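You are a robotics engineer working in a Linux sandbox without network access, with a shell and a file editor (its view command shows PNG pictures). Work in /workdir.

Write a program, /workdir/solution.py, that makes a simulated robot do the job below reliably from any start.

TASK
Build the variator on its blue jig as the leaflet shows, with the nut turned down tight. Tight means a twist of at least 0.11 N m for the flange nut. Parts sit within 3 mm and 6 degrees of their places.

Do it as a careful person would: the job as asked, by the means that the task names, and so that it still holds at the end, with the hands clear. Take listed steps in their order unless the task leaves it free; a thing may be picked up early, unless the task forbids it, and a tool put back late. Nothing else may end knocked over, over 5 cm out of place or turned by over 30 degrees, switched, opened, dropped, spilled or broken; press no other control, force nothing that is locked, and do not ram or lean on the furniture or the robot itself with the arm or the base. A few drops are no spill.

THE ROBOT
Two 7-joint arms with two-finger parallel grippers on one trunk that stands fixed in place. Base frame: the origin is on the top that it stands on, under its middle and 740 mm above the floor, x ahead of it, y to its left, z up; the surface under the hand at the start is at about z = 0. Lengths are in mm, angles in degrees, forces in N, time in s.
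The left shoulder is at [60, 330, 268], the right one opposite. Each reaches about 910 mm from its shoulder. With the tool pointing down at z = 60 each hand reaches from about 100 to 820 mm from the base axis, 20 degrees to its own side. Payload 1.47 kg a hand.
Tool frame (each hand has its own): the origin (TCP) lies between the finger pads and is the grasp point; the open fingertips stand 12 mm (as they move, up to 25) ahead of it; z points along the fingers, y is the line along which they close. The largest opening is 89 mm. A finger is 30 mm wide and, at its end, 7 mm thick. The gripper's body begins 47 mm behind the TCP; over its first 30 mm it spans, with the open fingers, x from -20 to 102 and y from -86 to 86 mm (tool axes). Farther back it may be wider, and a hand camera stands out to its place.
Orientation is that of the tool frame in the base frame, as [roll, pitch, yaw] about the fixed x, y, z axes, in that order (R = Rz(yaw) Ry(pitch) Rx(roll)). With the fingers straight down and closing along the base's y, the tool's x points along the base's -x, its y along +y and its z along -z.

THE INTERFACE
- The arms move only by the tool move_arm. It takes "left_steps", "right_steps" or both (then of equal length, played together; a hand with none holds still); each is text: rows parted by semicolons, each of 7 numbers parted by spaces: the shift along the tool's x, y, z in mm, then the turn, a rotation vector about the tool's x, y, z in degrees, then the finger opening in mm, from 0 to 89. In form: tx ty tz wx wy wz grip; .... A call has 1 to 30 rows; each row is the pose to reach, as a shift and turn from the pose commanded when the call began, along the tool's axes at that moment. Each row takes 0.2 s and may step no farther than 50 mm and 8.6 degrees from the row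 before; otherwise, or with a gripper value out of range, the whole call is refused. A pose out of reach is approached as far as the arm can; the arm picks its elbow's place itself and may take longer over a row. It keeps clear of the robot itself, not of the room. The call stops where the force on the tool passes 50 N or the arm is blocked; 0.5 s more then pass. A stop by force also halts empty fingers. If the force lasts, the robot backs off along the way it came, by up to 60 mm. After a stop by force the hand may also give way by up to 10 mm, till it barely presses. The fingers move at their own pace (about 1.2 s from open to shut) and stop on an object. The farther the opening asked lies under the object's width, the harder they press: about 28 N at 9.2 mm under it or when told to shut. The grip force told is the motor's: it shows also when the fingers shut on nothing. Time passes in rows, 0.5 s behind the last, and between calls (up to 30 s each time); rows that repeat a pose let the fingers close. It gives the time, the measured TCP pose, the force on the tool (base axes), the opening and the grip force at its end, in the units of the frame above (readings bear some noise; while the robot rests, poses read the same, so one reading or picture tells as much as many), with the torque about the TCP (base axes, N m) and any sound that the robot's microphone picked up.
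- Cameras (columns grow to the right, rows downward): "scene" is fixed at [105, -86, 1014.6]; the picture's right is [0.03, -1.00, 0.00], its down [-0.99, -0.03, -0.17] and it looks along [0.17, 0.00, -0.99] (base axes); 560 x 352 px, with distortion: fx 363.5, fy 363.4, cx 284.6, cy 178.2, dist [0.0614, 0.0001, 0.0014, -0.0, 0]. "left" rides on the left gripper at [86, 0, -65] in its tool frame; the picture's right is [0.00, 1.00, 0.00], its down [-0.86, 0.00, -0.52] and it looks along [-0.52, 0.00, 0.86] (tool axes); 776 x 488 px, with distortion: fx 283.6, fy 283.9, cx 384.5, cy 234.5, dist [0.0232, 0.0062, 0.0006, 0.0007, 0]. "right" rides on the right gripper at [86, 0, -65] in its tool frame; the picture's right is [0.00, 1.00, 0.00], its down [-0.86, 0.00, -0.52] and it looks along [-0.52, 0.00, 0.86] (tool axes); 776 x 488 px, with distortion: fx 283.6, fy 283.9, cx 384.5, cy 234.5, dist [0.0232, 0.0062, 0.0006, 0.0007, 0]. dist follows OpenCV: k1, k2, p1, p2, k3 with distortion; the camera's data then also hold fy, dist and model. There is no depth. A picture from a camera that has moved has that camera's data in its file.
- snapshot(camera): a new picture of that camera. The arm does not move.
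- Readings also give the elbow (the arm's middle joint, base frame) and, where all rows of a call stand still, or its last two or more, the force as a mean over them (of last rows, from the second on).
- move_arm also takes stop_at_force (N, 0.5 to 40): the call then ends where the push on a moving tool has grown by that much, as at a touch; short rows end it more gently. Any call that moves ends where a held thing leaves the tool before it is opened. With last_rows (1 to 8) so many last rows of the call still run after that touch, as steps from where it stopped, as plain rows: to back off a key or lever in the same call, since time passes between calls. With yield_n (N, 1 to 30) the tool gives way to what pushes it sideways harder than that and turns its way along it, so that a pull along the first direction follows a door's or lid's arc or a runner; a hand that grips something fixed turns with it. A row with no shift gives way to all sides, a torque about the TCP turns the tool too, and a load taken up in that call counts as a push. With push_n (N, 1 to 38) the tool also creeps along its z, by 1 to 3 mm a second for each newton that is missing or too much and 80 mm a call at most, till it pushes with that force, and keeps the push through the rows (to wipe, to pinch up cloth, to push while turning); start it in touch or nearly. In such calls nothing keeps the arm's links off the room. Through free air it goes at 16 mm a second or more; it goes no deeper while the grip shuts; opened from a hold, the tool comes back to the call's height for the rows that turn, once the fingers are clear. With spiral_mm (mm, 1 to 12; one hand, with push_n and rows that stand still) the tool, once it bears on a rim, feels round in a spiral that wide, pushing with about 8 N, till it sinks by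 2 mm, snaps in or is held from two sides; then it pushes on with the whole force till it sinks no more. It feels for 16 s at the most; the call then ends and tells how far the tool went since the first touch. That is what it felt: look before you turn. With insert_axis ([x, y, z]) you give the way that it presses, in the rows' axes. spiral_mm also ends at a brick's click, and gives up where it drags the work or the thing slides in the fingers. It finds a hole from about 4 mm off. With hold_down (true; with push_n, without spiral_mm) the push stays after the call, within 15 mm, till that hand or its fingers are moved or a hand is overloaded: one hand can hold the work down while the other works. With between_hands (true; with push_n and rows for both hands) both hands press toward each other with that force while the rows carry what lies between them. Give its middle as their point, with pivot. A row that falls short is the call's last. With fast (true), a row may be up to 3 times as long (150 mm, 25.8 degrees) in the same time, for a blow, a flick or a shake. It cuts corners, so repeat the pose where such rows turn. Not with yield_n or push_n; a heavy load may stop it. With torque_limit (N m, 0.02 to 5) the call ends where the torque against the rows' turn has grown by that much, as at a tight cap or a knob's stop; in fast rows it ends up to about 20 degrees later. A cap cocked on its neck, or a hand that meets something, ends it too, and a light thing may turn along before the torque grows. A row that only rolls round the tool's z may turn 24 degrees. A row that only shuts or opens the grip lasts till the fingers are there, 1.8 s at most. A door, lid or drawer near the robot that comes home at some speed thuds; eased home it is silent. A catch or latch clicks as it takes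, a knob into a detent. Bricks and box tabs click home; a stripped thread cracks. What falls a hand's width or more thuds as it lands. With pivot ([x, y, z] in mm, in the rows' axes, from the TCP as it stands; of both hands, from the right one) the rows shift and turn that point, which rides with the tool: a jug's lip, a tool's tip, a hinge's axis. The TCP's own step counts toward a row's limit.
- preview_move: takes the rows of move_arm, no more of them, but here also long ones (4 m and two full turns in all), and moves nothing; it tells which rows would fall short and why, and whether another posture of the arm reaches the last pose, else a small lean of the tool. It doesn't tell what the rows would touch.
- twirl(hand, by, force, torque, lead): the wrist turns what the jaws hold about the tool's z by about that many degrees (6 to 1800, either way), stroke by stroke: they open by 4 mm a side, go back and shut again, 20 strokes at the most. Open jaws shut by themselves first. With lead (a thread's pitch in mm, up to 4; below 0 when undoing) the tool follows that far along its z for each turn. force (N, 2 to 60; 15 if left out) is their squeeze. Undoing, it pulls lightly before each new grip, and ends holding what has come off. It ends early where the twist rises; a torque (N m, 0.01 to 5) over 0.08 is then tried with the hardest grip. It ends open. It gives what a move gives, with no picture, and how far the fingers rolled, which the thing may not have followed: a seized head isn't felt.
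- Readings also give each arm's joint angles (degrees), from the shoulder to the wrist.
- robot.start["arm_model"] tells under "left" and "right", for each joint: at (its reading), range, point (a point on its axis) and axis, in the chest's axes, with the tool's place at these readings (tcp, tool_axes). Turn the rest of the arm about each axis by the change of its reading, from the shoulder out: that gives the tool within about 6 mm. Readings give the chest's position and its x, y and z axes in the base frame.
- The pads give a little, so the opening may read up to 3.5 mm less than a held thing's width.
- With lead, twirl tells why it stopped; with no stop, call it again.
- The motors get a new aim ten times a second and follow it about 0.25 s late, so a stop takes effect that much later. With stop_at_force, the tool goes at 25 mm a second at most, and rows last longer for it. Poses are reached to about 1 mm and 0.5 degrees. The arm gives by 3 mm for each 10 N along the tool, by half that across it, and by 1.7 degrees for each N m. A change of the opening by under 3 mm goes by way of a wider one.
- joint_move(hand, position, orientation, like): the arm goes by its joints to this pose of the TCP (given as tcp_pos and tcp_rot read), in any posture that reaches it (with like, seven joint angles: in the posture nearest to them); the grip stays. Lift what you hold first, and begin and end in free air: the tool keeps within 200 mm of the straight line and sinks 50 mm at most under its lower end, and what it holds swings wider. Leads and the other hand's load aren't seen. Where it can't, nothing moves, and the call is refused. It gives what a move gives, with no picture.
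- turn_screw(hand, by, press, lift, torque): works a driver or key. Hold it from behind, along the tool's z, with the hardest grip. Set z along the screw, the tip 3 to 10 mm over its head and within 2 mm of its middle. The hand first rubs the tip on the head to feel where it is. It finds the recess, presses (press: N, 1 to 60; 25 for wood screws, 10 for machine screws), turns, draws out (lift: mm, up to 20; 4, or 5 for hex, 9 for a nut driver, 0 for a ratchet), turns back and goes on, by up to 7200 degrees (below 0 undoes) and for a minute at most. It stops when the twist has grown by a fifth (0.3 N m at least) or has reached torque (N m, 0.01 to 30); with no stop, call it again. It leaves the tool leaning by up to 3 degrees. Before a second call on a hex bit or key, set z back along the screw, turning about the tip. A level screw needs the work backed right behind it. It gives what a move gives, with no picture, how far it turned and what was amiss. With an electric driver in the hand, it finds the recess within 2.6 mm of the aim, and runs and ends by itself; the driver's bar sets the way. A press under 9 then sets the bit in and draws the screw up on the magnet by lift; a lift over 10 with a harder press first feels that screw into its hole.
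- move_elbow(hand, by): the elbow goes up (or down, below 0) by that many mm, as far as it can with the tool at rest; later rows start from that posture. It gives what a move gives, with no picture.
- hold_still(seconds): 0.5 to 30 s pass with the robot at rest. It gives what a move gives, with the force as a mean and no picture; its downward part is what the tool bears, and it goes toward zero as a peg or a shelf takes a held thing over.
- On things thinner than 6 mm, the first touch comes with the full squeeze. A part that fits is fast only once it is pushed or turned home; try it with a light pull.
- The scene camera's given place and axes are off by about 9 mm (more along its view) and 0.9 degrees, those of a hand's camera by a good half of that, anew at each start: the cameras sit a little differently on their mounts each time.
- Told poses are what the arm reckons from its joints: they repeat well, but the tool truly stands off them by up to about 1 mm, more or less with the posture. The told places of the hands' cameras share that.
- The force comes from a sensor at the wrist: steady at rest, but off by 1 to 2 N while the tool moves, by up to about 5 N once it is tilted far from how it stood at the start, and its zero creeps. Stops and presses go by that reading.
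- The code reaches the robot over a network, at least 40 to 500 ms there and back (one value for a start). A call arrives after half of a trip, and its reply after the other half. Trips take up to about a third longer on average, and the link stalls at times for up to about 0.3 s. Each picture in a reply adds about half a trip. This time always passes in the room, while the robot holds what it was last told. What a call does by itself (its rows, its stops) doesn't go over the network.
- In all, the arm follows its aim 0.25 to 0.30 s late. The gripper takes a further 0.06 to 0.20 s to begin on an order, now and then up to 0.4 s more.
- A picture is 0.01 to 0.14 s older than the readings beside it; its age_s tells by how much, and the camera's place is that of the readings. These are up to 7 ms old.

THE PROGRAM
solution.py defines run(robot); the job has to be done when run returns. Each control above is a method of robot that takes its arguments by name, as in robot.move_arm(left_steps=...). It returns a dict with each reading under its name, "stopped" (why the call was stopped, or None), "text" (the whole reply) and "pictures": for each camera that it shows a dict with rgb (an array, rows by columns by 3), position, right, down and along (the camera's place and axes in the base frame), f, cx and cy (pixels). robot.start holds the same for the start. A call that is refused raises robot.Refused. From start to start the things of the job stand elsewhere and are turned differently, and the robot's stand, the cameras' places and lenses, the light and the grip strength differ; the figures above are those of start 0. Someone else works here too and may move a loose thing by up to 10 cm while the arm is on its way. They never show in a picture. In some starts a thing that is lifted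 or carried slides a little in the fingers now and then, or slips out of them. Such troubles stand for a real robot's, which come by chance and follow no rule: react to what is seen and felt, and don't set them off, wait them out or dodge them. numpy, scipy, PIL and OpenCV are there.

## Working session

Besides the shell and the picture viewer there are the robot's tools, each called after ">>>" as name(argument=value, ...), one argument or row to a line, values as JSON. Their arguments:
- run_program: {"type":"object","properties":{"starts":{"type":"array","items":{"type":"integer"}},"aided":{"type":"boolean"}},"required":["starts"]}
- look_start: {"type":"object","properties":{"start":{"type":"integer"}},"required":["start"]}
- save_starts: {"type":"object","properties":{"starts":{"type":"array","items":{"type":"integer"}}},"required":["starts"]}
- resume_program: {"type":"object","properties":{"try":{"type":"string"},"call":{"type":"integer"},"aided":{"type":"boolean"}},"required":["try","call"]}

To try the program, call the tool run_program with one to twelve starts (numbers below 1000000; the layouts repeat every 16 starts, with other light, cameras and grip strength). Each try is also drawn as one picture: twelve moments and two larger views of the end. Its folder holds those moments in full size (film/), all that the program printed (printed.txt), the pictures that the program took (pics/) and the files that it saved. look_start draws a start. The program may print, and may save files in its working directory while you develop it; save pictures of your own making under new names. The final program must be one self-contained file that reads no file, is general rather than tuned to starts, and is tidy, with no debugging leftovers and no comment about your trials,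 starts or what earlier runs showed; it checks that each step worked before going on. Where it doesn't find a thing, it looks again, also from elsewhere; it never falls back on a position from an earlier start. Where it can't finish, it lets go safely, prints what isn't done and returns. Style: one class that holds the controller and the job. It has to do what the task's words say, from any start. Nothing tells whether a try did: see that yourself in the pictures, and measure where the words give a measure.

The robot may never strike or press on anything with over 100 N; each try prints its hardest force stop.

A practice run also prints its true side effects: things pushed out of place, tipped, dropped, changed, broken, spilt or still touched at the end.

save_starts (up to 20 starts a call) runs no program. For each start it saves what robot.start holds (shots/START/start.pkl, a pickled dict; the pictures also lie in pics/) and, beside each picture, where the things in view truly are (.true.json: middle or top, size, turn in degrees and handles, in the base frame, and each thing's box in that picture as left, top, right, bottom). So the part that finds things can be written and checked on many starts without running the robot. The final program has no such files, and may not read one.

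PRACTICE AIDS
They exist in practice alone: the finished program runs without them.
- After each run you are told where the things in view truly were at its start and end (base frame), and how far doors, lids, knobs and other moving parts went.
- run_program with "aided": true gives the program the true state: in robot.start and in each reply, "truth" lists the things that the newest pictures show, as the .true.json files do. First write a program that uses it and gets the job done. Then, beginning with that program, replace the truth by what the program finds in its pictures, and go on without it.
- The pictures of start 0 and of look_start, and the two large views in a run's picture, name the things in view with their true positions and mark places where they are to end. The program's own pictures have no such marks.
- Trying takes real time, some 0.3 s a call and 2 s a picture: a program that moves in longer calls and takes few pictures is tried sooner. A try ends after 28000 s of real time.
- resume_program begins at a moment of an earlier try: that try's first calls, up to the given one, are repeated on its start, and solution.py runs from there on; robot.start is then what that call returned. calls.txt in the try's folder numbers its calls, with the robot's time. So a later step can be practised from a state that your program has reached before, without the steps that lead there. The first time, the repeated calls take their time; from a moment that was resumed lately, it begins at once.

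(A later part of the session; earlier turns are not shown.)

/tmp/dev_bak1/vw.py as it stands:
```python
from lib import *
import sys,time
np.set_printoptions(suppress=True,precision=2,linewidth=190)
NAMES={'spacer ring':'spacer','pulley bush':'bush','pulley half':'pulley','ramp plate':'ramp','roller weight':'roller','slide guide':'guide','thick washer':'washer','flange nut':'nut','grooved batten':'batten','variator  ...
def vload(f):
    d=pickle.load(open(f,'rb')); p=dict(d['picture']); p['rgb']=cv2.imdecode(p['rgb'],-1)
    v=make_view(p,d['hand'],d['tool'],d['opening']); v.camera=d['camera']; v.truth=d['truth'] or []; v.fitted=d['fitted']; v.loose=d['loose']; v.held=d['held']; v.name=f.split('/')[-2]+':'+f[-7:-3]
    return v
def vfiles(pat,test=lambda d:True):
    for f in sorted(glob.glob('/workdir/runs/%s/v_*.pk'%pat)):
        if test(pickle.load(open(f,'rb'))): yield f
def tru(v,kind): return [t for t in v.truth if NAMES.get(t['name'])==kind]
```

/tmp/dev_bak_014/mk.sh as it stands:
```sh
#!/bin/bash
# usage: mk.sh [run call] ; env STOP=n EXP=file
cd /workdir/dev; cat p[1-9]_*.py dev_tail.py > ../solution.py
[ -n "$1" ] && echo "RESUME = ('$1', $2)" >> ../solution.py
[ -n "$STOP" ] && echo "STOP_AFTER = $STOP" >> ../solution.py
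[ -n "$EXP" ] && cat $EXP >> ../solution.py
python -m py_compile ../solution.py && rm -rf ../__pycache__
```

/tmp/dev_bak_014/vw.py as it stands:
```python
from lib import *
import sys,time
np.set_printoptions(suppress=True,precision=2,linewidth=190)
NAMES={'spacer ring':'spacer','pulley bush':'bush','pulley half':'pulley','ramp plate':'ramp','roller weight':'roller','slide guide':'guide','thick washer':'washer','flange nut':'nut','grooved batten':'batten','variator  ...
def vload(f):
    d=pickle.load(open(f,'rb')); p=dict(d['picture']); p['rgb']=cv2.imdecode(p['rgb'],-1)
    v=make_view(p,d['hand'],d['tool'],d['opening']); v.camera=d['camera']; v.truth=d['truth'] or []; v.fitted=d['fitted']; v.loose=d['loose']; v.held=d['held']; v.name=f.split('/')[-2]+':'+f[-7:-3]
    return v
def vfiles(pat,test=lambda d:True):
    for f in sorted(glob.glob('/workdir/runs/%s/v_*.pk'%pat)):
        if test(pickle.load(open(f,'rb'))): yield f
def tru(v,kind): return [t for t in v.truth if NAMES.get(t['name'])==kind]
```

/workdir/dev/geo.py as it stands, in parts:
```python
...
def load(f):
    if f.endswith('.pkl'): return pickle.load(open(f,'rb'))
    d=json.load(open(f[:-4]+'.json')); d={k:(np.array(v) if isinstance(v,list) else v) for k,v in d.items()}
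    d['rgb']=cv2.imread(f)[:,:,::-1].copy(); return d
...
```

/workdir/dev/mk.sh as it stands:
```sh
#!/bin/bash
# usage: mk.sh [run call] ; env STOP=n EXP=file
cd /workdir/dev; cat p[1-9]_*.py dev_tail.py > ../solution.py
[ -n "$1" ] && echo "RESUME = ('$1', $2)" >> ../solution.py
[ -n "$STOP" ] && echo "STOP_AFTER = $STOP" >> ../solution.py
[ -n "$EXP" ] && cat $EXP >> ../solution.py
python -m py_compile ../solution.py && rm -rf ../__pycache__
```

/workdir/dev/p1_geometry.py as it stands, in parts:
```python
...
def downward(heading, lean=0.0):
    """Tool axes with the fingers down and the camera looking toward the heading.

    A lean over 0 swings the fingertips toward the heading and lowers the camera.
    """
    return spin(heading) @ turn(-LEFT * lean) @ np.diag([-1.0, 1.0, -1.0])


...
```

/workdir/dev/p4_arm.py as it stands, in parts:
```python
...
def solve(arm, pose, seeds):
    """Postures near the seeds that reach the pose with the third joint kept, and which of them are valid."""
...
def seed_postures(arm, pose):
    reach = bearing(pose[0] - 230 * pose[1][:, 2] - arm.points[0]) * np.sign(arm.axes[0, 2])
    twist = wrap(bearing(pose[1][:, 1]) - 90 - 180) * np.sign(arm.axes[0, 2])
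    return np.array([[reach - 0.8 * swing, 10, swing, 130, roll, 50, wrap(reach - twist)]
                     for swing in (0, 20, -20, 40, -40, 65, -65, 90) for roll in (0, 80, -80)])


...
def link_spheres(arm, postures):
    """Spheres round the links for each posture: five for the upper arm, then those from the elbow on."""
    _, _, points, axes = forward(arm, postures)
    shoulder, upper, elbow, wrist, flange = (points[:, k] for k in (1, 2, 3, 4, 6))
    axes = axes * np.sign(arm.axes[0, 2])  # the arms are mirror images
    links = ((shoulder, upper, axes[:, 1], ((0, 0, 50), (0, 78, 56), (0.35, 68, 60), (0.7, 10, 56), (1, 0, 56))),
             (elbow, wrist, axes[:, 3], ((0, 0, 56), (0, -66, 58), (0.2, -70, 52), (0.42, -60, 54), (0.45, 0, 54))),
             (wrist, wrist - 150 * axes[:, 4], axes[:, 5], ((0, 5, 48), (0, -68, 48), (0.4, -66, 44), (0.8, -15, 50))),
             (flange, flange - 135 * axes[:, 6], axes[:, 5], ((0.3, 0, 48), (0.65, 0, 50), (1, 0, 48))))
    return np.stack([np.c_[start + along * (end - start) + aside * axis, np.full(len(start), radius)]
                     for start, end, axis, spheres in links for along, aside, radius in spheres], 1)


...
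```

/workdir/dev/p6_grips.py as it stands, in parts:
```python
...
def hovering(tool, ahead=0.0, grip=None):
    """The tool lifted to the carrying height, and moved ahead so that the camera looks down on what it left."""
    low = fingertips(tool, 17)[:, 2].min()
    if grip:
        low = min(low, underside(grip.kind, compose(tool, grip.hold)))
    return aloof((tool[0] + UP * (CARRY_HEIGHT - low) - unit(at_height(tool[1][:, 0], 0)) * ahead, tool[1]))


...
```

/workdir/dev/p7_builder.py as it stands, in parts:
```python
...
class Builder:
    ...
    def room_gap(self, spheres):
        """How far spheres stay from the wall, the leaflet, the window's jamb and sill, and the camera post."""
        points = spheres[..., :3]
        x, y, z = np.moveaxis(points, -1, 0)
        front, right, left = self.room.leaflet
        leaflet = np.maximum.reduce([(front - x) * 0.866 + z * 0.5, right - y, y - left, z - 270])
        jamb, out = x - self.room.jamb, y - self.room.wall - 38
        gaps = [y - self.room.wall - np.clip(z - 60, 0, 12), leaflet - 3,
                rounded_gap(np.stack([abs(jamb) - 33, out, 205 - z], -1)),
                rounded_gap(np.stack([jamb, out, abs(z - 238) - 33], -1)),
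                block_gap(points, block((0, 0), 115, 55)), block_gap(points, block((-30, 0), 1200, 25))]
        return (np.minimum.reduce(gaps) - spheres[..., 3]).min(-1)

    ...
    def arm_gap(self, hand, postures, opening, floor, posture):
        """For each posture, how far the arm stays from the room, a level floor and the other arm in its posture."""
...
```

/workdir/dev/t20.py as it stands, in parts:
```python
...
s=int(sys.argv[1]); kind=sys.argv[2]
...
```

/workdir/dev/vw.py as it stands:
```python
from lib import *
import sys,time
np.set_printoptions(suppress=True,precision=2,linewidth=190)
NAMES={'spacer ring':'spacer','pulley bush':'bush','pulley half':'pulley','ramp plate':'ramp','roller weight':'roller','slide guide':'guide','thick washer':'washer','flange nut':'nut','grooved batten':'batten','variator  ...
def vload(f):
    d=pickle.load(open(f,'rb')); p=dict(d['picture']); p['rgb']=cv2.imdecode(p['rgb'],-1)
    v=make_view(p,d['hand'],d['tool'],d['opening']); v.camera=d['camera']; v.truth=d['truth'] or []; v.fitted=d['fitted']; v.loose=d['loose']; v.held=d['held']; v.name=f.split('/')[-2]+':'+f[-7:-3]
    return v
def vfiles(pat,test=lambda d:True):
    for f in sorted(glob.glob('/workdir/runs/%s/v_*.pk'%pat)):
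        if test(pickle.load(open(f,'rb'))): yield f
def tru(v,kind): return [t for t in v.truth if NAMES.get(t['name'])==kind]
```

View /workdir/dev/a.png

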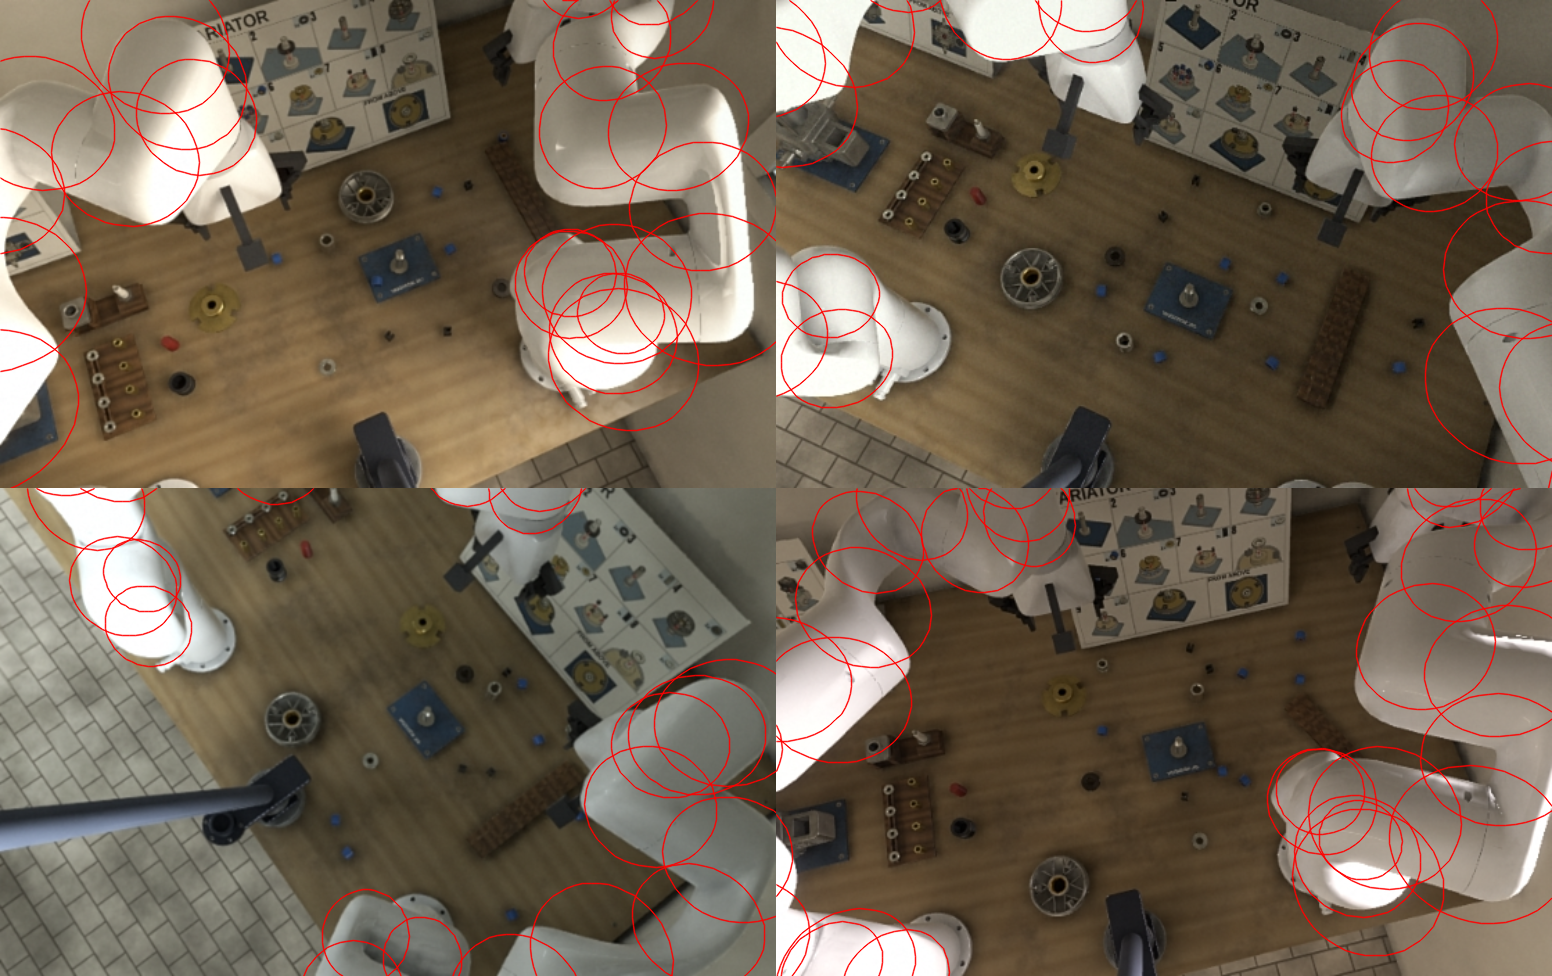

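```bash
cd /workdir/dev; cat t20.py; grep -h PLAN ../runs/020_start1/log.txt | tail -3; grep -h " jm " ../runs/020_start1/log.txt | head -12; python t20.py 1 nut 2>&1 | tail -30
```

```text
from vw import *
Builder.note=lambda s,*a,**k:None
s=int(sys.argv[1]); kind=sys.argv[2]
r,jig,L=pickle.load(open('census%d.pk'%s,'rb'))
b=Builder(Record(start=pickle.load(open(f'/workdir/shots/{s}/start.pkl','rb')))); b.room,b.fitted,b.loose=r,[jig],[p for p in L if p.kind==kind]
b.spots=b.free_spots()
for p in b.loose:
  print(p.pose[0],bearing(p.pose[1][:,0]))
  for grip in grips(kind,p.pose):
    sp=placed_spheres(grip.tool,opening_for(grip)); body=sp
    col=min((side_gap(body[:, :3], foot) - body[:, 3]).min() for foot in FEET[:2])
    if col>24 and min(b.things_gap(sp,p),b.room_gap(sp))>0:
        print('head %.0f lean %.0f'%(bearing(-grip.tool[1][:,0]),np.degrees(np.arcsin(-grip.tool[1][2,0]))),middle(kind,grip.hold),'col %.0f'%col,len(b.table_goals(grip)),[[round(c) for c,_ in b.postures(h,[hovering(grip.tool),grip.tool],opening_for(grip))[:1]] for h in HANDS])
471 860s PLAN nut table_goals right 104.50 [137.89 -405.13 26.31] -42.11 -70.00
497 899s PLAN nut seat_goals right 3.00 [314.86 -5.46 28.99] -149.92 -0.00
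473 865s jm left [-15 -39 0 134 0 85 -15] [-14 -40 -1 134 -0 85 -14] None
474 866s jm right [2 -18 -10 120 1 90 22] [2 -18 -9 120 2 90 22] None
475 868s jm right [6 -11 -19 124 3 92 45] [5 -11 -18 124 3 92 45] None
476 869s jm right [10 -4 -28 128 5 93 68] [1 -4 -19 128 5 93 68] None
477 870s jm right [13 3 -37 132 6 94 92] [12 3 -37 132 6 94 91] None
478 872s jm right [17 10 -47 136 8 95 115] [15 10 -45 136 7 95 115] None
479 873s jm right [21 18 -56 140 9 97 138] [21 17 -56 140 9 96 138] None
480 874s jm right [24 25 -65 143 11 98 161] [25 25 -66 143 11 98 161] None
491 889s jm right [68 55 0 69 -25 123 158] [69 55 -2 69 -24 122 157] None
499 901s jm right [70 45 -2 80 -22 113 136] [70 45 -3 80 -21 113 136] None
500 902s jm right [70 34 -1 91 -20 104 115] [70 34 -1 91 -20 104 115] None
501 904s jm right [70 24 -0 102 -18 95 94] [69 24 1 102 -18 95 94] None
[ 122.14 -390.93    0.  ] 16.56523327457762
Traceback (most recent call last):
  File "/workdir/dev/t20.py", line 12, in <module>
    if col>24 and min(b.things_gap(sp,p),b.room_gap(sp))>0:
                                         ~~~~~~~~~~^^^^
  File "/workdir/dev/p7_builder.py", line 56, in room_gap
    jamb, out = x - self.room.jamb, y - self.room.wall - 38
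                    ^^^^^^^^^^^^^^
AttributeError: 'types.SimpleNamespace' object has no attribute 'jamb'
```

```bash
cd /workdir/dev; sed -i "s/^b=Builder/r.jamb=jig.pose[0][0]-130\nb=Builder/" t20.py; python t20.py 1 nut 2>&1 | tail -30; cat > t24.py <<'E'
from vw import *
Builder.note=lambda s,*a,**k:None
r,jig,L=pickle.load(open('census1.pk','rb')); r.jamb=170
b=Builder(Record(start=pickle.load(open(f'/workdir/shots/1/start.pkl','rb')))); b.room,b.fitted,b.loose=r,[jig],[]
arm=b.arms['right']; pose=(np.array([137.89,-405.13,26.31]),downward(-42.11,-70))
for P in (hovering(pose),pose):
  q,ok=solve(arm,P,seed_postures(arm,P))
  for x in q[ok]:
    S=link_spheres(arm,x[None])[0]
    print(x.round(),'gap %.0f'%b.arm_gap('right',x[None],28,-100,b.rest['left'])[0],'room',np.array([b.room_gap(s[None]) for s in S]).round().astype(int))
E
python t24.py
```

```text
[ 122.14 -390.93    0.  ] 16.56523327457762
head -58 lean -70 [-11.35  -0.    26.75] col 28 15 [[], []]
head -43 lean -70 [-11.35   0.    26.75] col 32 15 [[], []]
head -28 lean -70 [-11.35   0.    26.75] col 27 15 [[17], []]
[-110.   25.   65.  143.  -12.   98. -162.] gap -44 room [219 187 147 152 123  86  44  30  -4  25  13 -44 -34 -21  45  14 -14]
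[-110.   25.   65.  143.  -12.   98. -162.] gap -44 room [219 187 147 152 123  86  44  30  -4  25  13 -44 -34 -21  45  14 -14]
[-110.   25.   65.  143.  -12.   98. -162.] gap -44 room [219 187 147 152 123  86  44  30  -4  25  13 -44 -34 -21  45  14 -14]
[ 24.  25. -65. 143.  11.  98. 161.] gap -14 room [219 185 185 249 263 228 178 138  96 140  47   1  37  97  45  14 -14]
[ 24.  25. -65. 143.  11.  98. 161.] gap -14 room [219 185 185 249 263 228 178 138  96 140  47   1  37  97  45  14 -14]
[ 24.  25. -65. 143.  11.  98. 161.] gap -14 room [219 185 185 249 263 228 178 138  96 140  47   1  37  97  45  14 -14]
[ -65.   29.   20.  143.   -8.   81. -172.] gap -27 room [219 246 193 130  87  54  15  -1 -10  28  29 -27 -21   7  52  20  -8]
[ -65.   29.   20.  143.   -8.   81. -172.] gap -27 room [219 246 193 130  87  54  15  -1 -10  28  29 -27 -21   7  52  20  -8]
[ -65.   29.   20.  143.   -8.   81. -172.] gap -27 room [219 246 193 130  87  54  15  -1 -10  28  29 -27 -21   7  52  20  -8]
[-20.  29. -20. 143.   7.  80. 171.] gap -8 room [219 201 240 188 164 134  79  57  37  90  46  -5  13  57  52  20  -8]
[-20.  29. -20. 143.   7.  80. 171.] gap -8 room [219 201 240 188 164 134  79  57  37  90  46  -5  13  57  52  20  -8]
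[-20.  29. -20. 143.   7.  80. 171.] gap -8 room [219 201 240 188 164 134  79  57  37  90  46  -5  13  57  52  20  -8]
[ -88.   36.   40.  143.  -18.   84. -160.] gap -40 room [219 215 151 105  64  19  -3  -5 -32  -2  18 -39 -40 -29  52  20  -8]
[ -88.   36.   40.  143.  -18.   84. -160.] gap -40 room [219 215 151 105  64  19  -3  -5 -32  -2  18 -39 -40 -29  52  20  -8]
[ -88.   36.   40.  143.  -18.   84. -160.] gap -40 room [219 215 151 105  64  19  -3  -5 -32  -2  18 -39 -40 -29  52  20  -8]
[  3.  36. -40. 143.  17.  83. 160.] gap -8 room [219 186 213 229 223 197 138 108  82 133  55  10  39  88  52  20  -8]
[  3.  36. -40. 143.  17.  83. 160.] gap -8 room [219 186 213 229 223 197 138 108  82 133  55  10  39  88  52  20  -8]
[  3.  36. -40. 143.  17.  83. 160.] gap -8 room [219 186 213 229 223 197 138 108  82 133  55  10  39  88  52  20  -8]
[-121.   74.   65.  139.  -42.  106. -129.] gap -69 room [219 173  92  54  -2 -32 -57 -53 -53 -53 -13 -60 -69 -57  52  20  -8]
[-121.   74.   65.  139.  -42.  106. -129.] gap -69 room [219 173  92  54  -2 -32 -57 -53 -53 -53 -13 -60 -69 -57  52  20  -8]
[-121.   74.   65.  139.  -42.  106. -129.] gap -69 room [219 173  92  54  -2 -32 -57 -53 -53 -53 -13 -60 -69 -57  52  20  -8]
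[ 36.  74. -65. 139.  41. 105. 128.] gap -8 room [219 190 168 239 278 298 322 276 213 233  73  52 108 169  52  20  -8]
[ 36.  74. -65. 139.  41. 105. 128.] gap -8 room [219 190 168 239 278 298 322 276 213 233  73  52 108 169  52  20  -8]
[ 36.  74. -65. 139.  41. 105. 128.] gap -8 room [219 190 168 239 278 298 322 276 213 233  73  52 108 169  52  20  -8]
```

```bash
cd /workdir/dev; sed -i 's/(flange, flange - 135 \* axes\[:, 6\], axes\[:, 5\], ((0.3, 0, 48), (0.65, 0, 50), (1, 0, 48)))/(flange, flange - 118 * axes[:, 6], axes[:, 5], ((0.35, 0, 48), (0.7, 0, 48), (1, 0, 46)))/' p4_arm.py; grep -n "flange - 118" p4_arm.py; python t20.py 1 nut; python dry.py 1 | tr -s ' ' | tr '\n' ';'; ./mk.sh
```

```text
67:             (flange, flange - 118 * axes[:, 6], axes[:, 5], ((0.35, 0, 48), (0.7, 0, 48), (1, 0, 46))))
[ 122.14 -390.93    0.  ] 16.56523327457762
head -58 lean -70 [-11.35  -0.    26.75] col 28 15 [[], []]
head -43 lean -70 [-11.35   0.    26.75] col 32 15 [[], []]
head -28 lean -70 [-11.35   0.    26.75] col 27 15 [[17], []]
1 Stopped: seek. Not done: nut.; calls; 291; 24s; PLAN roller table_goals left 8 [288 -94 47] 63 -25; PLAN spacer table_goals right 23 [ 192 -294 29] -165 20; PLAN roller table_goals right 36 [ 469 -431 27] 150 0; PLAN guide table_goals right 11 [ 163 -171 33] -112 10; OUT OF REACH nut;
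```

```bash
cd /workdir/dev; sed -i 's/for P in (hovering(pose),pose)/for P in (pose,hovering(pose))/; s/  for x in q\[ok\]:/  for x in q[ok][::3]:/' t24.py; python t24.py; python -c "
import pickle;print(pickle.load(open('census1.pk','rb'))[0].wall)"
```

```text
[ -65.   29.   20.  143.   -8.   81. -172.] gap -27 room [219 246 193 130  87  54  15  -1 -10  28  29 -27 -21   7  51  25   5]
[-20.  29. -20. 143.   7.  80. 171.] gap -5 room [219 201 240 188 164 134  79  57  37  90  46  -5  13  57  51  25   5]
[ -88.   36.   40.  143.  -18.   84. -160.] gap -40 room [219 215 151 105  64  19  -3  -5 -32  -2  18 -39 -40 -29  51  25   5]
[  3.  36. -40. 143.  17.  83. 160.] gap 5 room [219 186 213 229 223 197 138 108  82 133  55  10  39  88  51  25   5]
[-121.   74.   65.  139.  -42.  106. -129.] gap -69 room [219 173  92  54  -2 -32 -57 -53 -53 -53 -13 -60 -69 -57  51  25   5]
[ 36.  74. -65. 139.  41. 105. 128.] gap 5 room [219 190 168 239 278 298 322 276 213 233  73  52 108 169  51  25   5]
[-110.   25.   65.  143.  -12.   98. -162.] gap -44 room [219 187 147 152 123  86  44  30  -4  25  13 -44 -34 -21  45  19  -1]
[ 24.  25. -65. 143.  11.  98. 161.] gap -1 room [219 185 185 249 263 228 178 138  96 140  47   1  37  97  45  19  -1]
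-637.0
```

```bash
cd /workdir/dev; sed -i 's/np.clip(z - 60, 0, 12)/np.clip(z - 60, 0, 6)/' p7_builder.py; python t20.py 1 nut; python dry.py 1 | tr -s ' ' | tr '\n' ';'; ./mk.sh
```

```text
[ 122.14 -390.93    0.  ] 16.56523327457762
head -58 lean -70 [-11.35  -0.    26.75] col 28 15 [[], []]
head -43 lean -70 [-11.35   0.    26.75] col 32 15 [[], []]
head -28 lean -70 [-11.35   0.    26.75] col 27 15 [[17], []]
1 Stopped: seek. Not done: nut.; calls; 291; 21s; PLAN roller table_goals left 8 [288 -94 47] 63 -25; PLAN spacer table_goals right 23 [ 192 -294 29] -165 20; PLAN roller table_goals right 36 [ 469 -431 27] 150 0; PLAN guide table_goals right 11 [ 163 -171 33] -112 10; OUT OF REACH nut;
```

>>> run_program(
  starts=[6,7,9,12,14,15,18,29],
  aided=true,
)

```text
start 6: the program ran to its end; ended at 728 s after 456 calls; force stops 0; side effects: none; picture: runs/022_start6/film.png
truly, at the start (base frame, mm): spacer ring middle [117.0, -44.0, 3.0], turned 131.0 degrees; pulley bush middle [348.0, -159.0, 20.0], turned 130.0 degrees; pulley half middle [86.0, 188.0, 17.0], turned -128.0 degrees; ramp plate middle [409.0, 94.0, 11.0], turned -111.0 degrees; roller weight middle [297.0, 27.0, 9.0], turned -29.0 degrees; roller weight middle [394.0, -139.0, 9.0], turned 100.0 degrees; roller weight middle [117.0, -155.0, 9.0], turned 51.0 degrees; roller weight middle [385.0, -231.0, 9.0], turned -54.0 degrees; roller weight middle [212.0, 24.0, 9.0], turned -21.0 degrees; roller weight middle [230.0, -151.0, 17.0], turned -140.0 degrees; slide guide middle [303.0, -234.0, 9.0], turned 45.0 degrees; slide guide middle [324.0, -267.0, 9.0], turned -80.0 degrees; slide guide middle [300.0, -182.0, 9.0], turned -75.0 degrees; thick washer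 middle [105.0, 14.0, 2.0], turned 6.0 degrees; flange nut middle [148.0, -252.0, 7.0], turned 29.0 degrees; variator leaflet middle [594.0, -90.0, 133.0], turned -90.0 degrees
truly, at the end (base frame, mm): pulley bush middle [250.0, -95.0, 42.0], turned 161.0 degrees; pulley half middle [250.0, -96.0, 39.0], turned -89.0 degrees; ramp plate middle [409.0, 94.0, 11.0], turned -111.0 degrees; roller weight middle [273.0, -108.0, 37.0], turned -29.0 degrees; roller weight middle [228.0, -109.0, 37.0], turned 31.0 degrees; roller weight middle [192.0, -106.0, 9.0], turned -19.0 degrees; roller weight middle [227.0, -83.0, 37.0], turned 150.0 degrees; roller weight middle [272.0, -82.0, 37.0], turned 32.0 degrees; roller weight middle [250.0, -123.0, 37.0], turned -90.0 degrees; slide guide middle [303.0, -234.0, 9.0], turned 45.0 degrees; slide guide middle [324.0, -267.0, 9.0], turned -80.0 degrees; slide guide middle [300.0, -182.0, 9.0], turned -75.0 degrees; thick washer middle [105.0, 14.0, 2.0], turned 6.0 degrees; flange nut middle [148.0, -252.0, 7.0], turned 29.0 degrees; short spark plug middle [370.0, 345.0, 45.0], turned -90.0 degrees; reed valve middle [370.0, 425.0, 31.0], turned -90.0 degrees
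265 403s MISSED 2.00
274 414s SEEK roller 1
279 421s SEEK roller 2 [192.14 -105.32 9.00] [0.35 0.94 0.00] 1.10
279 421s OUT OF REACH roller
303 463s SEEK roller 8 [289.64 -47.94 16.00] [1.00 -0.02 0.00] 0.62
303 463s OUT OF REACH roller
328 508s SEEK roller 8 [223.24 -149.31 16.00] [0.12 0.99 0.00] 0.56
332 515s SEEK roller 1
336 520s SEEK roller 2 [272.43 -150.03 16.00] [0.03 -1.00 0.00] 0.67
344 530s SEEK roller 1
348 535s SEEK roller 2 [211.84 -52.24 16.00] [1.00 -0.04 0.00] 0.77
348 535s OUT OF REACH roller
372 578s SEEK roller 8
397 623s SEEK roller 8 [191.90 -105.63 9.00] [0.29 0.96 0.00] 0.87
397 623s OUT OF REACH roller
422 668s SEEK roller 8 [289.80 -50.45 16.00] [1.00 -0.05 0.00] 0.62
422 668s OUT OF REACH roller
447 713s SEEK roller 8 [269.32 -148.04 16.00] [0.03 -1.00 0.00] 0.56
451 720s SEEK roller 1
455 725s SEEK roller 2 [211.45 -52.12 16.00] [1.00 -0.07 0.00] 0.64
Stopped: the roller does not get to its place. Not done: roller, ramp, guide, guide, guide, washer, nut.
fitted 8 t 728.4 calls 456 MB 307

start 7: the program ran to its end; ended at 1006 s after 547 calls; force stops 0; side effects: pressed on window with the arm or base; picture: runs/022_start7/film.png
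truly, at the start (base frame, mm): spacer ring middle [118.0, 58.0, 3.0], turned 12.0 degrees; pulley bush middle [330.0, -35.0, 20.0], turned 178.0 degrees; pulley half middle [282.0, 204.0, 17.0], turned -152.0 degrees; ramp plate middle [426.0, 63.0, 11.0], turned 4.0 degrees; roller weight middle [430.0, -70.0, 9.0], turned 138.0 degrees; roller weight middle [289.0, -388.0, 9.0], turned -118.0 degrees; roller weight middle [278.0, -28.0, 17.0], turned -81.0 degrees; roller weight middle [296.0, -100.0, 9.0], turned -109.0 degrees; roller weight middle [189.0, -299.0, 9.0], turned -7.0 degrees; roller weight middle [103.0, -156.0, 9.0], turned 59.0 degrees; slide guide middle [130.0, -5.0, 9.0], turned -58.0 degrees; slide guide middle [367.0, -85.0, 9.0], turned 174.0 degrees; slide guide middle [219.0, -179.0, 9.0], turned -49.0 degrees; thick washer middle [414.0, -327.0, 2.0], turned -56.0 degrees; flange nut middle [10.0, -176.0, 7.0], turned -153.0 degrees; grooved batten middle [290.0, -230.0, 7.0], turned -90.0 degrees
truly, at the end (base frame, mm): pulley half middle [250.0, 5.0, 38.0], turned 153.0 degrees; ramp plate middle [250.0, 5.0, 54.0], turned 33.0 degrees; slide guide middle [270.0, -26.0, 49.0], turned -57.0 degrees; slide guide middle [267.0, 38.0, 49.0], turned 63.0 degrees; slide guide middle [212.0, 3.0, 49.0], turned -177.0 degrees; thick washer middle [250.0, 6.0, 67.0], turned -58.0 degrees; flange nut middle [250.0, 5.0, 75.0], turned -125.0 degrees; short spark plug middle [370.0, 445.0, 45.0], turned -90.0 degrees; plug holder middle [370.0, 486.0, 17.0], turned -90.0 degrees; sleeve nut middle [220.0, 478.0, 18.0], turned -73.0 degrees; inlet stub middle [200.0, 405.0, 15.0], turned -90.0 degrees; nut board middle [240.0, 500.0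, 7.0], turned -90.0 degrees; sleeve nut middle [180.0, 478.0, 18.0], turned -90.0 degrees; head washer middle [180.0, 524.0, 15.0], turned -90.0 degrees; grooved batten middle [290.0, -230.0, 7.0], turned -90.0 degrees
126 218s MISSED 1.50
153 256s SEEK roller 1 [448.76 -3.96 9.00] [0.44 0.90 0.00] 1.13
225 367s REFUSED right [1 -66 65 156 43 98 145] [103.75 -154.46 124.45]
380 601s BLOCKED [1.72 1.74 37.68]
390 612s BLOCKED [5.60 -1.50 94.76]
399 622s BLOCKED [3.29 5.20 96.49]
402 626s JM right [-7 -21 0 157 0 44 -52] [4 -14 -3 152 -2 40 41] stopped (right hand): the arm was blocked (forearm on something outside); the commanded pose i
404 628s JM right [-3 -17 0 153 0 43 -48] [4 -14 -3 152 -2 40 42] stopped (right hand): the arm was blocked (forearm on something outside); the commanded pose i
406 630s JM right [0 -12 0 150 0 43 -45] [5 -14 -3 152 -2 40 39] stopped (right hand): the arm was blocked (forearm on something outside); the commanded pose is
409 634s JM right [-4 -14 0 151 0 43 -79] [5 -14 -3 152 -2 40 36] stopped (right hand): the arm was blocked (forearm on something outside); the commanded pose i
411 636s JM right [0 -12 0 150 0 43 -75] [6 -14 -3 152 -3 40 32] stopped (right hand): the arm was blocked (forearm on something outside); the commanded pose is
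420 647s BLOCKED [2.39 17.03 93.35]
423 651s JM right [0 -12 0 150 0 43 -105] [5 -14 -2 151 -1 40 76] stopped (right hand): the arm was blocked (forearm on something outside); the commanded pose i
432 662s BLOCKED [7.10 19.29 79.54]
435 666s JM right [0 -12 0 150 0 43 -135] [6 -10 -2 149 -1 40 100] stopped (right hand): the arm was blocked (forearm on something outside); the commanded pose 
444 678s BLOCKED [2.38 3.29 26.40]
448 684s JM right [-1 -7 0 144 0 43 -166] [2 -5 -1 151 -0 34 118] stopped (right hand): the arm was blocked (forearm on something outside); the commanded pose i
450 688s JM right [0 -12 0 150 0 43 -165] [5 -6 -3 151 -1 36 78] stopped (right hand): the arm was blocked (forearm on something outside); the commanded pose is
459 700s BLOCKED [6.30 1.53 54.09]
497 771s SPIRAL washer -2.09
The variator is built and its nut is tight.
fitted 15 t 1006.3 calls 546 MB 307

start 9: the program ran to its end; ended at 769 s after 425 calls; force stops 0; side effects: none; picture: runs/022_start9/film.png
truly, at the start (base frame, mm): spacer ring middle [194.0, -160.0, 3.0], turned -118.0 degrees; pulley bush middle [431.0, 76.0, 20.0], turned -161.0 degrees; pulley half middle [181.0, 134.0, 17.0], turned 143.0 degrees; ramp plate middle [444.0, 222.0, 11.0], turned 117.0 degrees; roller weight middle [182.0, -10.0, 9.0], turned 5.0 degrees; roller weight middle [204.0, -153.0, 15.0], turned -121.0 degrees; roller weight middle [448.0, -37.0, 9.0], turned -50.0 degrees; roller weight middle [402.0, -29.0, 9.0], turned 33.0 degrees; roller weight middle [391.0, -91.0, 9.0], turned -141.0 degrees; roller weight middle [331.0, -196.0, 9.0], turned -22.0 degrees; slide guide middle [160.0, -352.0, 9.0], turned 61.0 degrees; slide guide middle [472.0, -109.0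, 9.0], turned 12.0 degrees; slide guide middle [495.0, 14.0, 9.0], turned -165.0 degrees; thick washer middle [487.0, -179.0, 2.0], turned 22.0 degrees; flange nut middle [310.0, -143.0, 7.0], turned 73.0 degrees; short spark plug middle [420.0, 395.0, 45.0], turned -90.0 degrees
truly, at the end (base frame, mm): pulley bush middle [300.0, -45.0, 42.0], turned 169.0 degrees; pulley half middle [299.0, -44.0, 39.0], turned 155.0 degrees; ramp plate middle [444.0, 222.0, 11.0], turned 117.0 degrees; roller weight middle [301.0, -70.0, 37.0], turned -85.0 degrees; roller weight middle [321.0, -30.0, 37.0], turned 35.0 degrees; roller weight middle [324.0, -56.0, 37.0], turned -25.0 degrees; roller weight middle [277.0, -60.0, 37.0], turned -145.0 degrees; roller weight middle [297.0, -17.0, 37.0], turned -85.0 degrees; roller weight middle [276.0, -33.0, 37.0], turned -25.0 degrees; slide guide middle [160.0, -352.0, 9.0], turned 61.0 degrees; slide guide middle [472.0, -109.0, 9.0], turned 12.0 degrees; slide guide middle [495.0, 14.0, 9.0], turned -165.0 degrees; thick washer middle [487.0, -179.0, 2.0], turned 22.0 degrees; flange nut middle [310.0, -143.0, 7.0], turned 73.0 degrees; short spark plug middle [420.0, 395.0, 45.0], turned -90.0 degrees; sleeve nut middle [310.0, 428.0, 18.0], turned -56.0 degrees
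209 361s NOT SEATED roller
214 370s SEEK roller 2 [261.04 -0.12 16.00] [0.78 -0.63 0.00] 0.50
260 443s SEEK roller 1 [257.34 -84.84 16.00] [0.98 0.19 0.00] 0.66
260 443s OUT OF REACH roller
284 490s SEEK roller 8 [-49.63 97.27 9.00] [0.57 0.82 0.00] 0.56
293 507s SEEK roller 1
300 517s SEEK roller 2 [-23.04 -60.93 9.00] [0.14 -0.99 0.00] 0.62
300 517s OUT OF REACH roller
326 568s SEEK roller 8 [279.31 8.51 16.00] [-0.05 -1.00 0.00] 0.47
326 568s OUT OF REACH roller
350 619s SEEK roller 8 [60.55 268.54 9.00] [-0.02 -1.00 0.00] 0.34
350 619s OUT OF REACH roller
374 668s SEEK roller 8 [277.94 -99.12 16.00] [0.01 -1.00 0.00] 0.54
378 676s SEEK roller 1
382 682s SEEK roller 2 [328.54 -94.29 16.00] [0.32 -0.95 0.00] 0.71
386 688s SEEK roller 1 [294.10 33.65 9.00] [0.98 -0.18 0.00] 0.63
390 696s SEEK roller 1
395 704s SEEK roller 2 [335.89 0.72 16.00] [0.58 0.81 0.00] 0.74
400 715s SEEK roller 1 [343.50 -81.68 16.00] [0.99 -0.11 0.00] 0.56
400 715s OUT OF REACH roller
424 763s SEEK roller 8
Stopped: the roller does not get to its place. Not done: roller, ramp, guide, guide, guide, washer, nut.
fitted 8 t 768.9 calls 425 MB 307

start 12: the program ran to its end; ended at 785 s after 414 calls; force stops 0; side effects: none; picture: runs/022_start12/film.png
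truly, at the start (base frame, mm): spacer ring middle [233.0, -179.0, 3.0], turned 93.0 degrees; pulley bush middle [368.0, 88.0, 20.0], turned -16.0 degrees; pulley half middle [294.0, 261.0, 17.0], turned -174.0 degrees; ramp plate middle [450.0, -145.0, 11.0], turned 7.0 degrees; roller weight middle [250.0, 60.0, 9.0], turned 138.0 degrees; roller weight middle [209.0, -36.0, 9.0], turned -160.0 degrees; roller weight middle [229.0, -99.0, 9.0], turned 73.0 degrees; roller weight middle [385.0, -56.0, 9.0], turned -180.0 degrees; roller weight middle [313.0, -25.0, 17.0], turned -40.0 degrees; roller weight middle [476.0, 1.0, 9.0], turned 58.0 degrees; slide guide middle [180.0, -340.0, 9.0], turned 115.0 degrees; slide guide middle [421.0, -432.0, 9.0], turned -36.0 degrees; slide guide middle [166.0, -14.0, 9.0], turned -173.0 degrees; thick washer middle [312.0, -226.0, 2.0], turned -13.0 degrees; flange nut middle [488.0, -271.0, 7.0], turned 115.0 degrees; grooved batten middle [340.0, -280.0, 7.0], turned -90.0 degrees
truly, at the end (base frame, mm): pulley bush middle [300.0, -45.0, 42.0], turned -15.0 degrees; pulley half middle [300.0, -45.0, 38.0], turned 149.0 degrees; ramp plate middle [300.0, -45.0, 54.0], turned -91.0 degrees; roller weight middle [322.0, -33.0, 37.0], turned -154.0 degrees; roller weight middle [299.0, -71.0, 37.0], turned 88.0 degrees; roller weight middle [276.0, -58.0, 37.0], turned 29.0 degrees; roller weight middle [277.0, -31.0, 37.0], turned -31.0 degrees; roller weight middle [322.0, -58.0, 37.0], turned 149.0 degrees; slide guide middle [263.0, -44.0, 49.0], turned -180.0 degrees; slide guide middle [318.0, -77.0, 49.0], turned -61.0 degrees; slide guide middle [319.0, -13.0, 49.0], turned 58.0 degrees; thick washer middle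 [300.0, -45.0, 67.0], turned -58.0 degrees; flange nut middle [300.0, -45.0, 75.0], turned 11.0 degrees; short spark plug middle [420.0, 395.0, 45.0], turned -90.0 degrees; sleeve nut middle [350.0, 428.0, 18.0], turned -39.0 degrees; sleeve nut middle [310.0, 428.0, 18.0], turned -56.0 degrees
72 141s SPIRAL spacer -1.39
84 154s SEEK bush 1 [391.83 -6.68 20.00] [0.00 0.00 1.00] 0.80
The variator is built and its nut is tight.
fitted 15 t 784.8 calls 414 MB 307

start 14: the program ran to its end; ended at 820 s after 415 calls; force stops 0; side effects: none; picture: runs/022_start14/film.png
truly, at the start (base frame, mm): spacer ring middle [283.0, -203.0, 3.0], turned 119.0 degrees; pulley bush middle [327.0, 106.0, 20.0], turned 30.0 degrees; pulley half middle [122.0, 167.0, 17.0], turned 4.0 degrees; ramp plate middle [409.0, 260.0, 11.0], turned 97.0 degrees; roller weight middle [324.0, -26.0, 17.0], turned -43.0 degrees; roller weight middle [196.0, -294.0, 9.0], turned 129.0 degrees; roller weight middle [250.0, 64.0, 9.0], turned -168.0 degrees; roller weight middle [509.0, -313.0, 9.0], turned 38.0 degrees; roller weight middle [331.0, -345.0, 9.0], turned -114.0 degrees; roller weight middle [353.0, 57.0, 9.0], turned 98.0 degrees; slide guide middle [223.0, 17.0, 9.0], turned 18.0 degrees; slide guide middle [393.0, 6.0, 9.0], turned -32.0 degrees; slide guide middle [365.0, -394.0, 9.0], turned 14.0 degrees; thick washer middle [398.0, -61.0, 2.0], turned 154.0 degrees; flange nut middle [469.0, 29.0, 7.0], turned -71.0 degrees; grooved batten middle [340.0, -280.0, 7.0], turned -90.0 degrees
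truly, at the end (base frame, mm): pulley bush middle [300.0, -45.0, 42.0], turned 9.0 degrees; pulley half middle [300.0, -45.0, 38.0], turned -97.0 degrees; ramp plate middle [300.0, -45.0, 54.0], turned 22.0 degrees; slide guide middle [264.0, -40.0, 49.0], turned 175.0 degrees; slide guide middle [315.0, -80.0, 49.0], turned -67.0 degrees; slide guide middle [323.0, -16.0, 49.0], turned 53.0 degrees; thick washer middle [300.0, -45.0, 67.0], turned 162.0 degrees; flange nut middle [300.0, -45.0, 75.0], turned -111.0 degrees; plug cap middle [320.0, 355.0, 18.0], turned -90.0 degrees; sleeve nut middle [270.0, 428.0, 18.0], turned -73.0 degrees; inlet stub middle [250.0, 355.0, 15.0], turned -90.0 degrees; sleeve nut middle [230.0, 428.0, 18.0], turned -90.0 degrees; plug holder middle [420.0, 436.0, 17.0], turned -90.0 degrees; nut board middle [290.0, 450.0, 7.0], turned -90.0 degrees; grooved batten middle [340.0, -280.0, 7.0], turned -90.0 degrees
The variator is built and its nut is tight.
fitted 15 t 819.7 calls 415 MB 307

start 15: the program ran to its end; ended at 878 s after 471 calls; force stops 0; side effects: none; picture: runs/022_start15/film.png
truly, at the start (base frame, mm): spacer ring middle [87.0, -122.0, 3.0], turned -35.0 degrees; pulley bush middle [373.0, -172.0, 20.0], turned -20.0 degrees; pulley half middle [291.0, 199.0, 17.0], turned -13.0 degrees; ramp plate middle [432.0, 50.0, 11.0], turned 149.0 degrees; roller weight middle [329.0, -370.0, 9.0], turned -8.0 degrees; roller weight middle [429.0, -86.0, 9.0], turned -136.0 degrees; roller weight middle [227.0, -406.0, 9.0], turned 93.0 degrees; roller weight middle [456.0, -49.0, 9.0], turned 95.0 degrees; roller weight middle [400.0, -323.0, 9.0], turned -160.0 degrees; roller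 weight middle [307.0, -226.0, 7.0], turned 17.0 degrees; slide guide middle [153.0, -21.0, 9.0], turned -90.0 degrees; slide guide middle [469.0, -151.0, 9.0], turned -125.0 degrees; slide guide middle [115.0, -40.0, 9.0], turned -140.0 degrees; thick washer middle [94.0, -199.0, 2.0], turned 1.0 degrees; flange nut middle [439.0, -380.0, 7.0], turned 64.0 degrees; variator leaflet middle [624.0, -103.0, 133.0], turned -86.0 degrees
truly, at the end (base frame, mm): pulley half middle [300.0, -45.0, 38.0], turned 27.0 degrees; ramp plate middle [299.0, -45.0, 54.0], turned 147.0 degrees; slide guide middle [317.0, -78.0, 49.0], turned -63.0 degrees; slide guide middle [320.0, -14.0, 49.0], turned 56.0 degrees; slide guide middle [262.0, -43.0, 49.0], turned 177.0 degrees; thick washer middle [301.0, -45.0, 67.0], turned -17.0 degrees; flange nut middle [300.0, -45.0, 75.0], turned 70.0 degrees; short spark plug middle [420.0, 395.0, 45.0], turned -90.0 degrees; plug cap middle [320.0, 355.0, 18.0], turned -90.0 degrees; inlet stub middle [250.0, 355.0, 15.0], turned -90.0 degrees; plug holder middle [420.0, 436.0, 17.0], turned -90.0 degrees; grooved batten middle [314.0, -273.0, 7.0], turned -90.0 degrees; variator leaflet middle [629.0, -105.0, 133.0], turned -87.0 degrees
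227 360s REFUSED right [61 38 0 134 17 -62 -3] [414.09 154.09 124.64]
227 360s REFUSED right [43 40 20 132 19 -65 -16] [414.09 154.09 124.64]
227 360s REFUSED right [27 48 40 131 20 -69 -32] [414.09 154.09 124.64]
242 382s SEEK roller 1 [403.38 144.13 7.00] [0.00 0.00 1.00] 0.90
392 613s JAM guide
The variator is built and its nut is tight.
fitted 15 t 877.9 calls 468 MB 307

start 18: the program ran to its end; ended at 1418 s after 813 calls; force stops 0; side effects: none; picture: runs/022_start18/film.png
truly, at the start (base frame, mm): spacer ring middle [163.0, 148.0, 3.0], turned 108.0 degrees; pulley bush middle [411.0, -86.0, 20.0], turned -126.0 degrees; pulley half middle [278.0, 126.0, 17.0], turned -92.0 degrees; ramp plate middle [320.0, 258.0, 11.0], turned -140.0 degrees; roller weight middle [339.0, 4.0, 17.0], turned -27.0 degrees; roller weight middle [470.0, -220.0, 9.0], turned -55.0 degrees; roller weight middle [333.0, -198.0, 9.0], turned -4.0 degrees; roller weight middle [322.0, -372.0, 9.0], turned 65.0 degrees; roller weight middle [261.0, -161.0, 9.0], turned -10.0 degrees; roller weight middle [488.0, -305.0, 9.0], turned 36.0 degrees; slide guide middle [482.0, -94.0, 9.0], turned 138.0 degrees; slide guide middle [369.0, -227.0, 9.0], turned 22.0 degrees; slide guide middle [380.0, 39.0, 9.0], turned -163.0 degrees; thick washer middle [415.0, -202.0, 2.0], turned -92.0 degrees; variator leaflet middle [626.0, -58.0, 133.0], turned -90.0 degrees; grooved batten middle [340.0, -280.0, 7.0], turned -90.0 degrees
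truly, at the end (base frame, mm): pulley half middle [300.0, -45.0, 39.0], turned -90.0 degrees; ramp plate middle [300.0, -46.0, 54.0], turned 150.0 degrees; slide guide middle [318.0, -77.0, 49.0], turned -59.0 degrees; slide guide middle [319.0, -13.0, 49.0], turned 59.0 degrees; slide guide middle [262.0, -45.0, 49.0], turned -180.0 degrees; thick washer middle [300.0, -45.0, 67.0], turned -62.0 degrees; flange nut middle [131.0, 140.0, 7.0], turned 25.0 degrees; short spark plug middle [420.0, 395.0, 45.0], turned -90.0 degrees; sleeve nut middle [310.0, 428.0, 18.0], turned -56.0 degrees; sleeve nut middle [350.0, 428.0, 18.0], turned -39.0 degrees; plug cap middle [320.0, 355.0, 18.0], turned -90.0 degrees; sleeve nut middle [270.0, 428.0, 18.0], turned -73.0 degrees; reed valve middle [420.0, 475.0, 31.0], turned -90.0 degrees; head washer middle [310.0, 474.0, 15.0], turned -90.0 degrees; head washer middle [350.0, 474.0, 15.0], turned -90.0 degrees; inlet stub middle [250.0, 355.0, 15.0], turned -90.0 degrees
70 140s LOST spacer [163.57 149.22 34.67] 21.60
77 149s SEEK spacer 2 [162.87 148.68 3.00] [0.00 0.00 1.00] 0.77
237 392s SEEK roller 1 [234.76 -69.88 9.00] [0.99 -0.17 0.00] 1.31
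299 488s JM left [53 -6 0 141 0 45 -38] [52 -5 1 140 -0 45 -38] stopped (left hand): the held thing left the tool; the commanded pose is now the measured one
299 488s LOST ramp [311.07 160.30 73.73] 24.50
305 495s SEEK ramp 2 [328.47 206.97 10.50] [0.00 0.00 1.00] 0.75
373 593s SEEK guide 1
377 598s SEEK guide 2 [472.96 -85.33 9.00] [0.00 0.00 1.00] 0.44
428 679s SEEK guide 1
432 686s SEEK guide 2 [424.84 114.76 9.00] [0.00 0.00 1.00] 1.27
489 771s LOST nut [203.74 -93.03 67.08] 6.50
495 778s SEEK nut 2
519 826s SEEK nut 8 [131.61 139.66 6.50] [0.00 0.00 1.00] 0.51
529 846s SEEK nut 1
534 856s SEEK nut 2
559 906s SEEK nut 8
584 955s SEEK nut 8
608 1004s SEEK nut 8 [129.75 140.33 6.50] [0.00 -0.00 -1.00] 1.03
608 1004s OUT OF REACH nut
633 1054s SEEK nut 8
658 1103s SEEK nut 8 [129.73 140.22 6.50] [0.00 -0.00 -1.00] 1.04
658 1103s OUT OF REACH nut
682 1152s SEEK nut 8
706 1201s SEEK nut 8 [129.72 140.17 6.50] [0.00 -0.00 -1.00] 1.03
706 1201s OUT OF REACH nut
730 1251s SEEK nut 8
754 1299s SEEK nut 8 [131.86 139.64 6.50] [0.00 0.00 1.00] 0.51
759 1309s SEEK nut 1
764 1317s SEEK nut 2
787 1362s SEEK nut 8
812 1412s SEEK nut 8
Stopped: the nut does not get to its place. Not done: nut.
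fitted 14 t 1417.9 calls 813 MB 307

start 29: the program ran to its end; ended at 928 s after 493 calls; force stops 0; side effects: none; picture: runs/022_start29/film.png
truly, at the start (base frame, mm): spacer ring middle [244.0, -135.0, 3.0], turned 137.0 degrees; pulley bush middle [125.0, 159.0, 20.0], turned -110.0 degrees; pulley half middle [383.0, -67.0, 17.0], turned -173.0 degrees; ramp plate middle [394.0, 191.0, 11.0], turned 164.0 degrees; roller weight middle [355.0, -162.0, 9.0], turned -108.0 degrees; roller weight middle [119.0, 34.0, 9.0], turned 33.0 degrees; roller weight middle [351.0, -238.0, 20.0], turned -74.0 degrees; roller weight middle [410.0, -167.0, 9.0], turned -138.0 degrees; roller weight middle [104.0, -99.0, 9.0], turned -145.0 degrees; roller weight middle [173.0, -120.0, 9.0], turned -23.0 degrees; slide guide middle [70.0, -168.0, 9.0], turned 174.0 degrees; slide guide middle [194.0, -82.0, 9.0], turned 103.0 degrees; slide guide middle [199.0, 123.0, 9.0], turned 40.0 degrees; thick washer middle [270.0, 134.0, 2.0], turned 153.0 degrees; flange nut middle [486.0, -315.0, 7.0], turned -156.0 degrees; variator leaflet middle [589.0, 5.0, 133.0], turned -90.0 degrees
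truly, at the end (base frame, mm): pulley bush middle [250.0, 5.0, 42.0], turned -33.0 degrees; pulley half middle [251.0, 5.0, 38.0], turned -89.0 degrees; ramp plate middle [250.0, 5.0, 54.0], turned 151.0 degrees; slide guide middle [213.0, 4.0, 49.0], turned -177.0 degrees; slide guide middle [270.0, -26.0, 49.0], turned -57.0 degrees; slide guide middle [268.0, 38.0, 49.0], turned 60.0 degrees; thick washer middle [250.0, 6.0, 67.0], turned 109.0 degrees; flange nut middle [250.0, 5.0, 75.0], turned -178.0 degrees; short spark plug middle [370.0, 445.0, 45.0], turned -90.0 degrees; plug cap middle [270.0, 405.0, 18.0], turned -90.0 degrees; sleeve nut middle [300.0, 478.0, 18.0], turned -39.0 degrees; reed valve middle [370.0, 525.0, 31.0], turned -90.0 degrees; sleeve nut middle [260.0, 478.0, 18.0], turned -56.0 degrees; plug holder middle [370.0, 486.0, 17.0], turned -90.0 degrees; head washer middle [300.0, 524.0, 15.0], turned -90.0 degrees; sleeve nut middle [220.0, 478.0, 18.0], turned -73.0 degrees
153 263s LOST roller [171.03 -119.63 77.11] 1.10
160 272s SEEK roller 2 [189.21 -127.82 9.00] [0.34 0.94 0.00] 1.35
196 327s LOST roller [355.60 -159.19 77.42] 1.90
203 335s SEEK roller 2 [355.59 -162.37 9.00] [0.95 -0.30 0.00] 1.22
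310 495s LOST ramp [315.46 129.09 72.86] 24.70
316 502s SEEK ramp 2 [326.69 105.00 10.50] [0.00 0.00 1.00] 0.78
437 687s JM right [46 -17 20 153 8 44 28] [45 -18 21 153 9 44 27] stopped (right hand): the held thing left the tool; the commanded pose is now the measured one
437 687s LOST washer [241.54 70.81 64.01] 16.30
444 695s SEEK washer 2 [233.40 85.71 2.25] [0.00 0.00 1.00] 0.94
467 728s JM right [-2 -9 0 146 -0 43 -29] [0 -9 0 146 1 43 -27] stopped (right hand): the arm was blocked (forearm on something outside); the commanded pose is 
469 731s JM right [0 -4 0 141 -0 43 -27] [4 -4 -3 141 0 44 -26] stopped (right hand): the arm was blocked (forearm on something outside); the commanded pose is 
The variator is built and its nut is tight.
fitted 15 t 928.1 calls 493 MB 307
```

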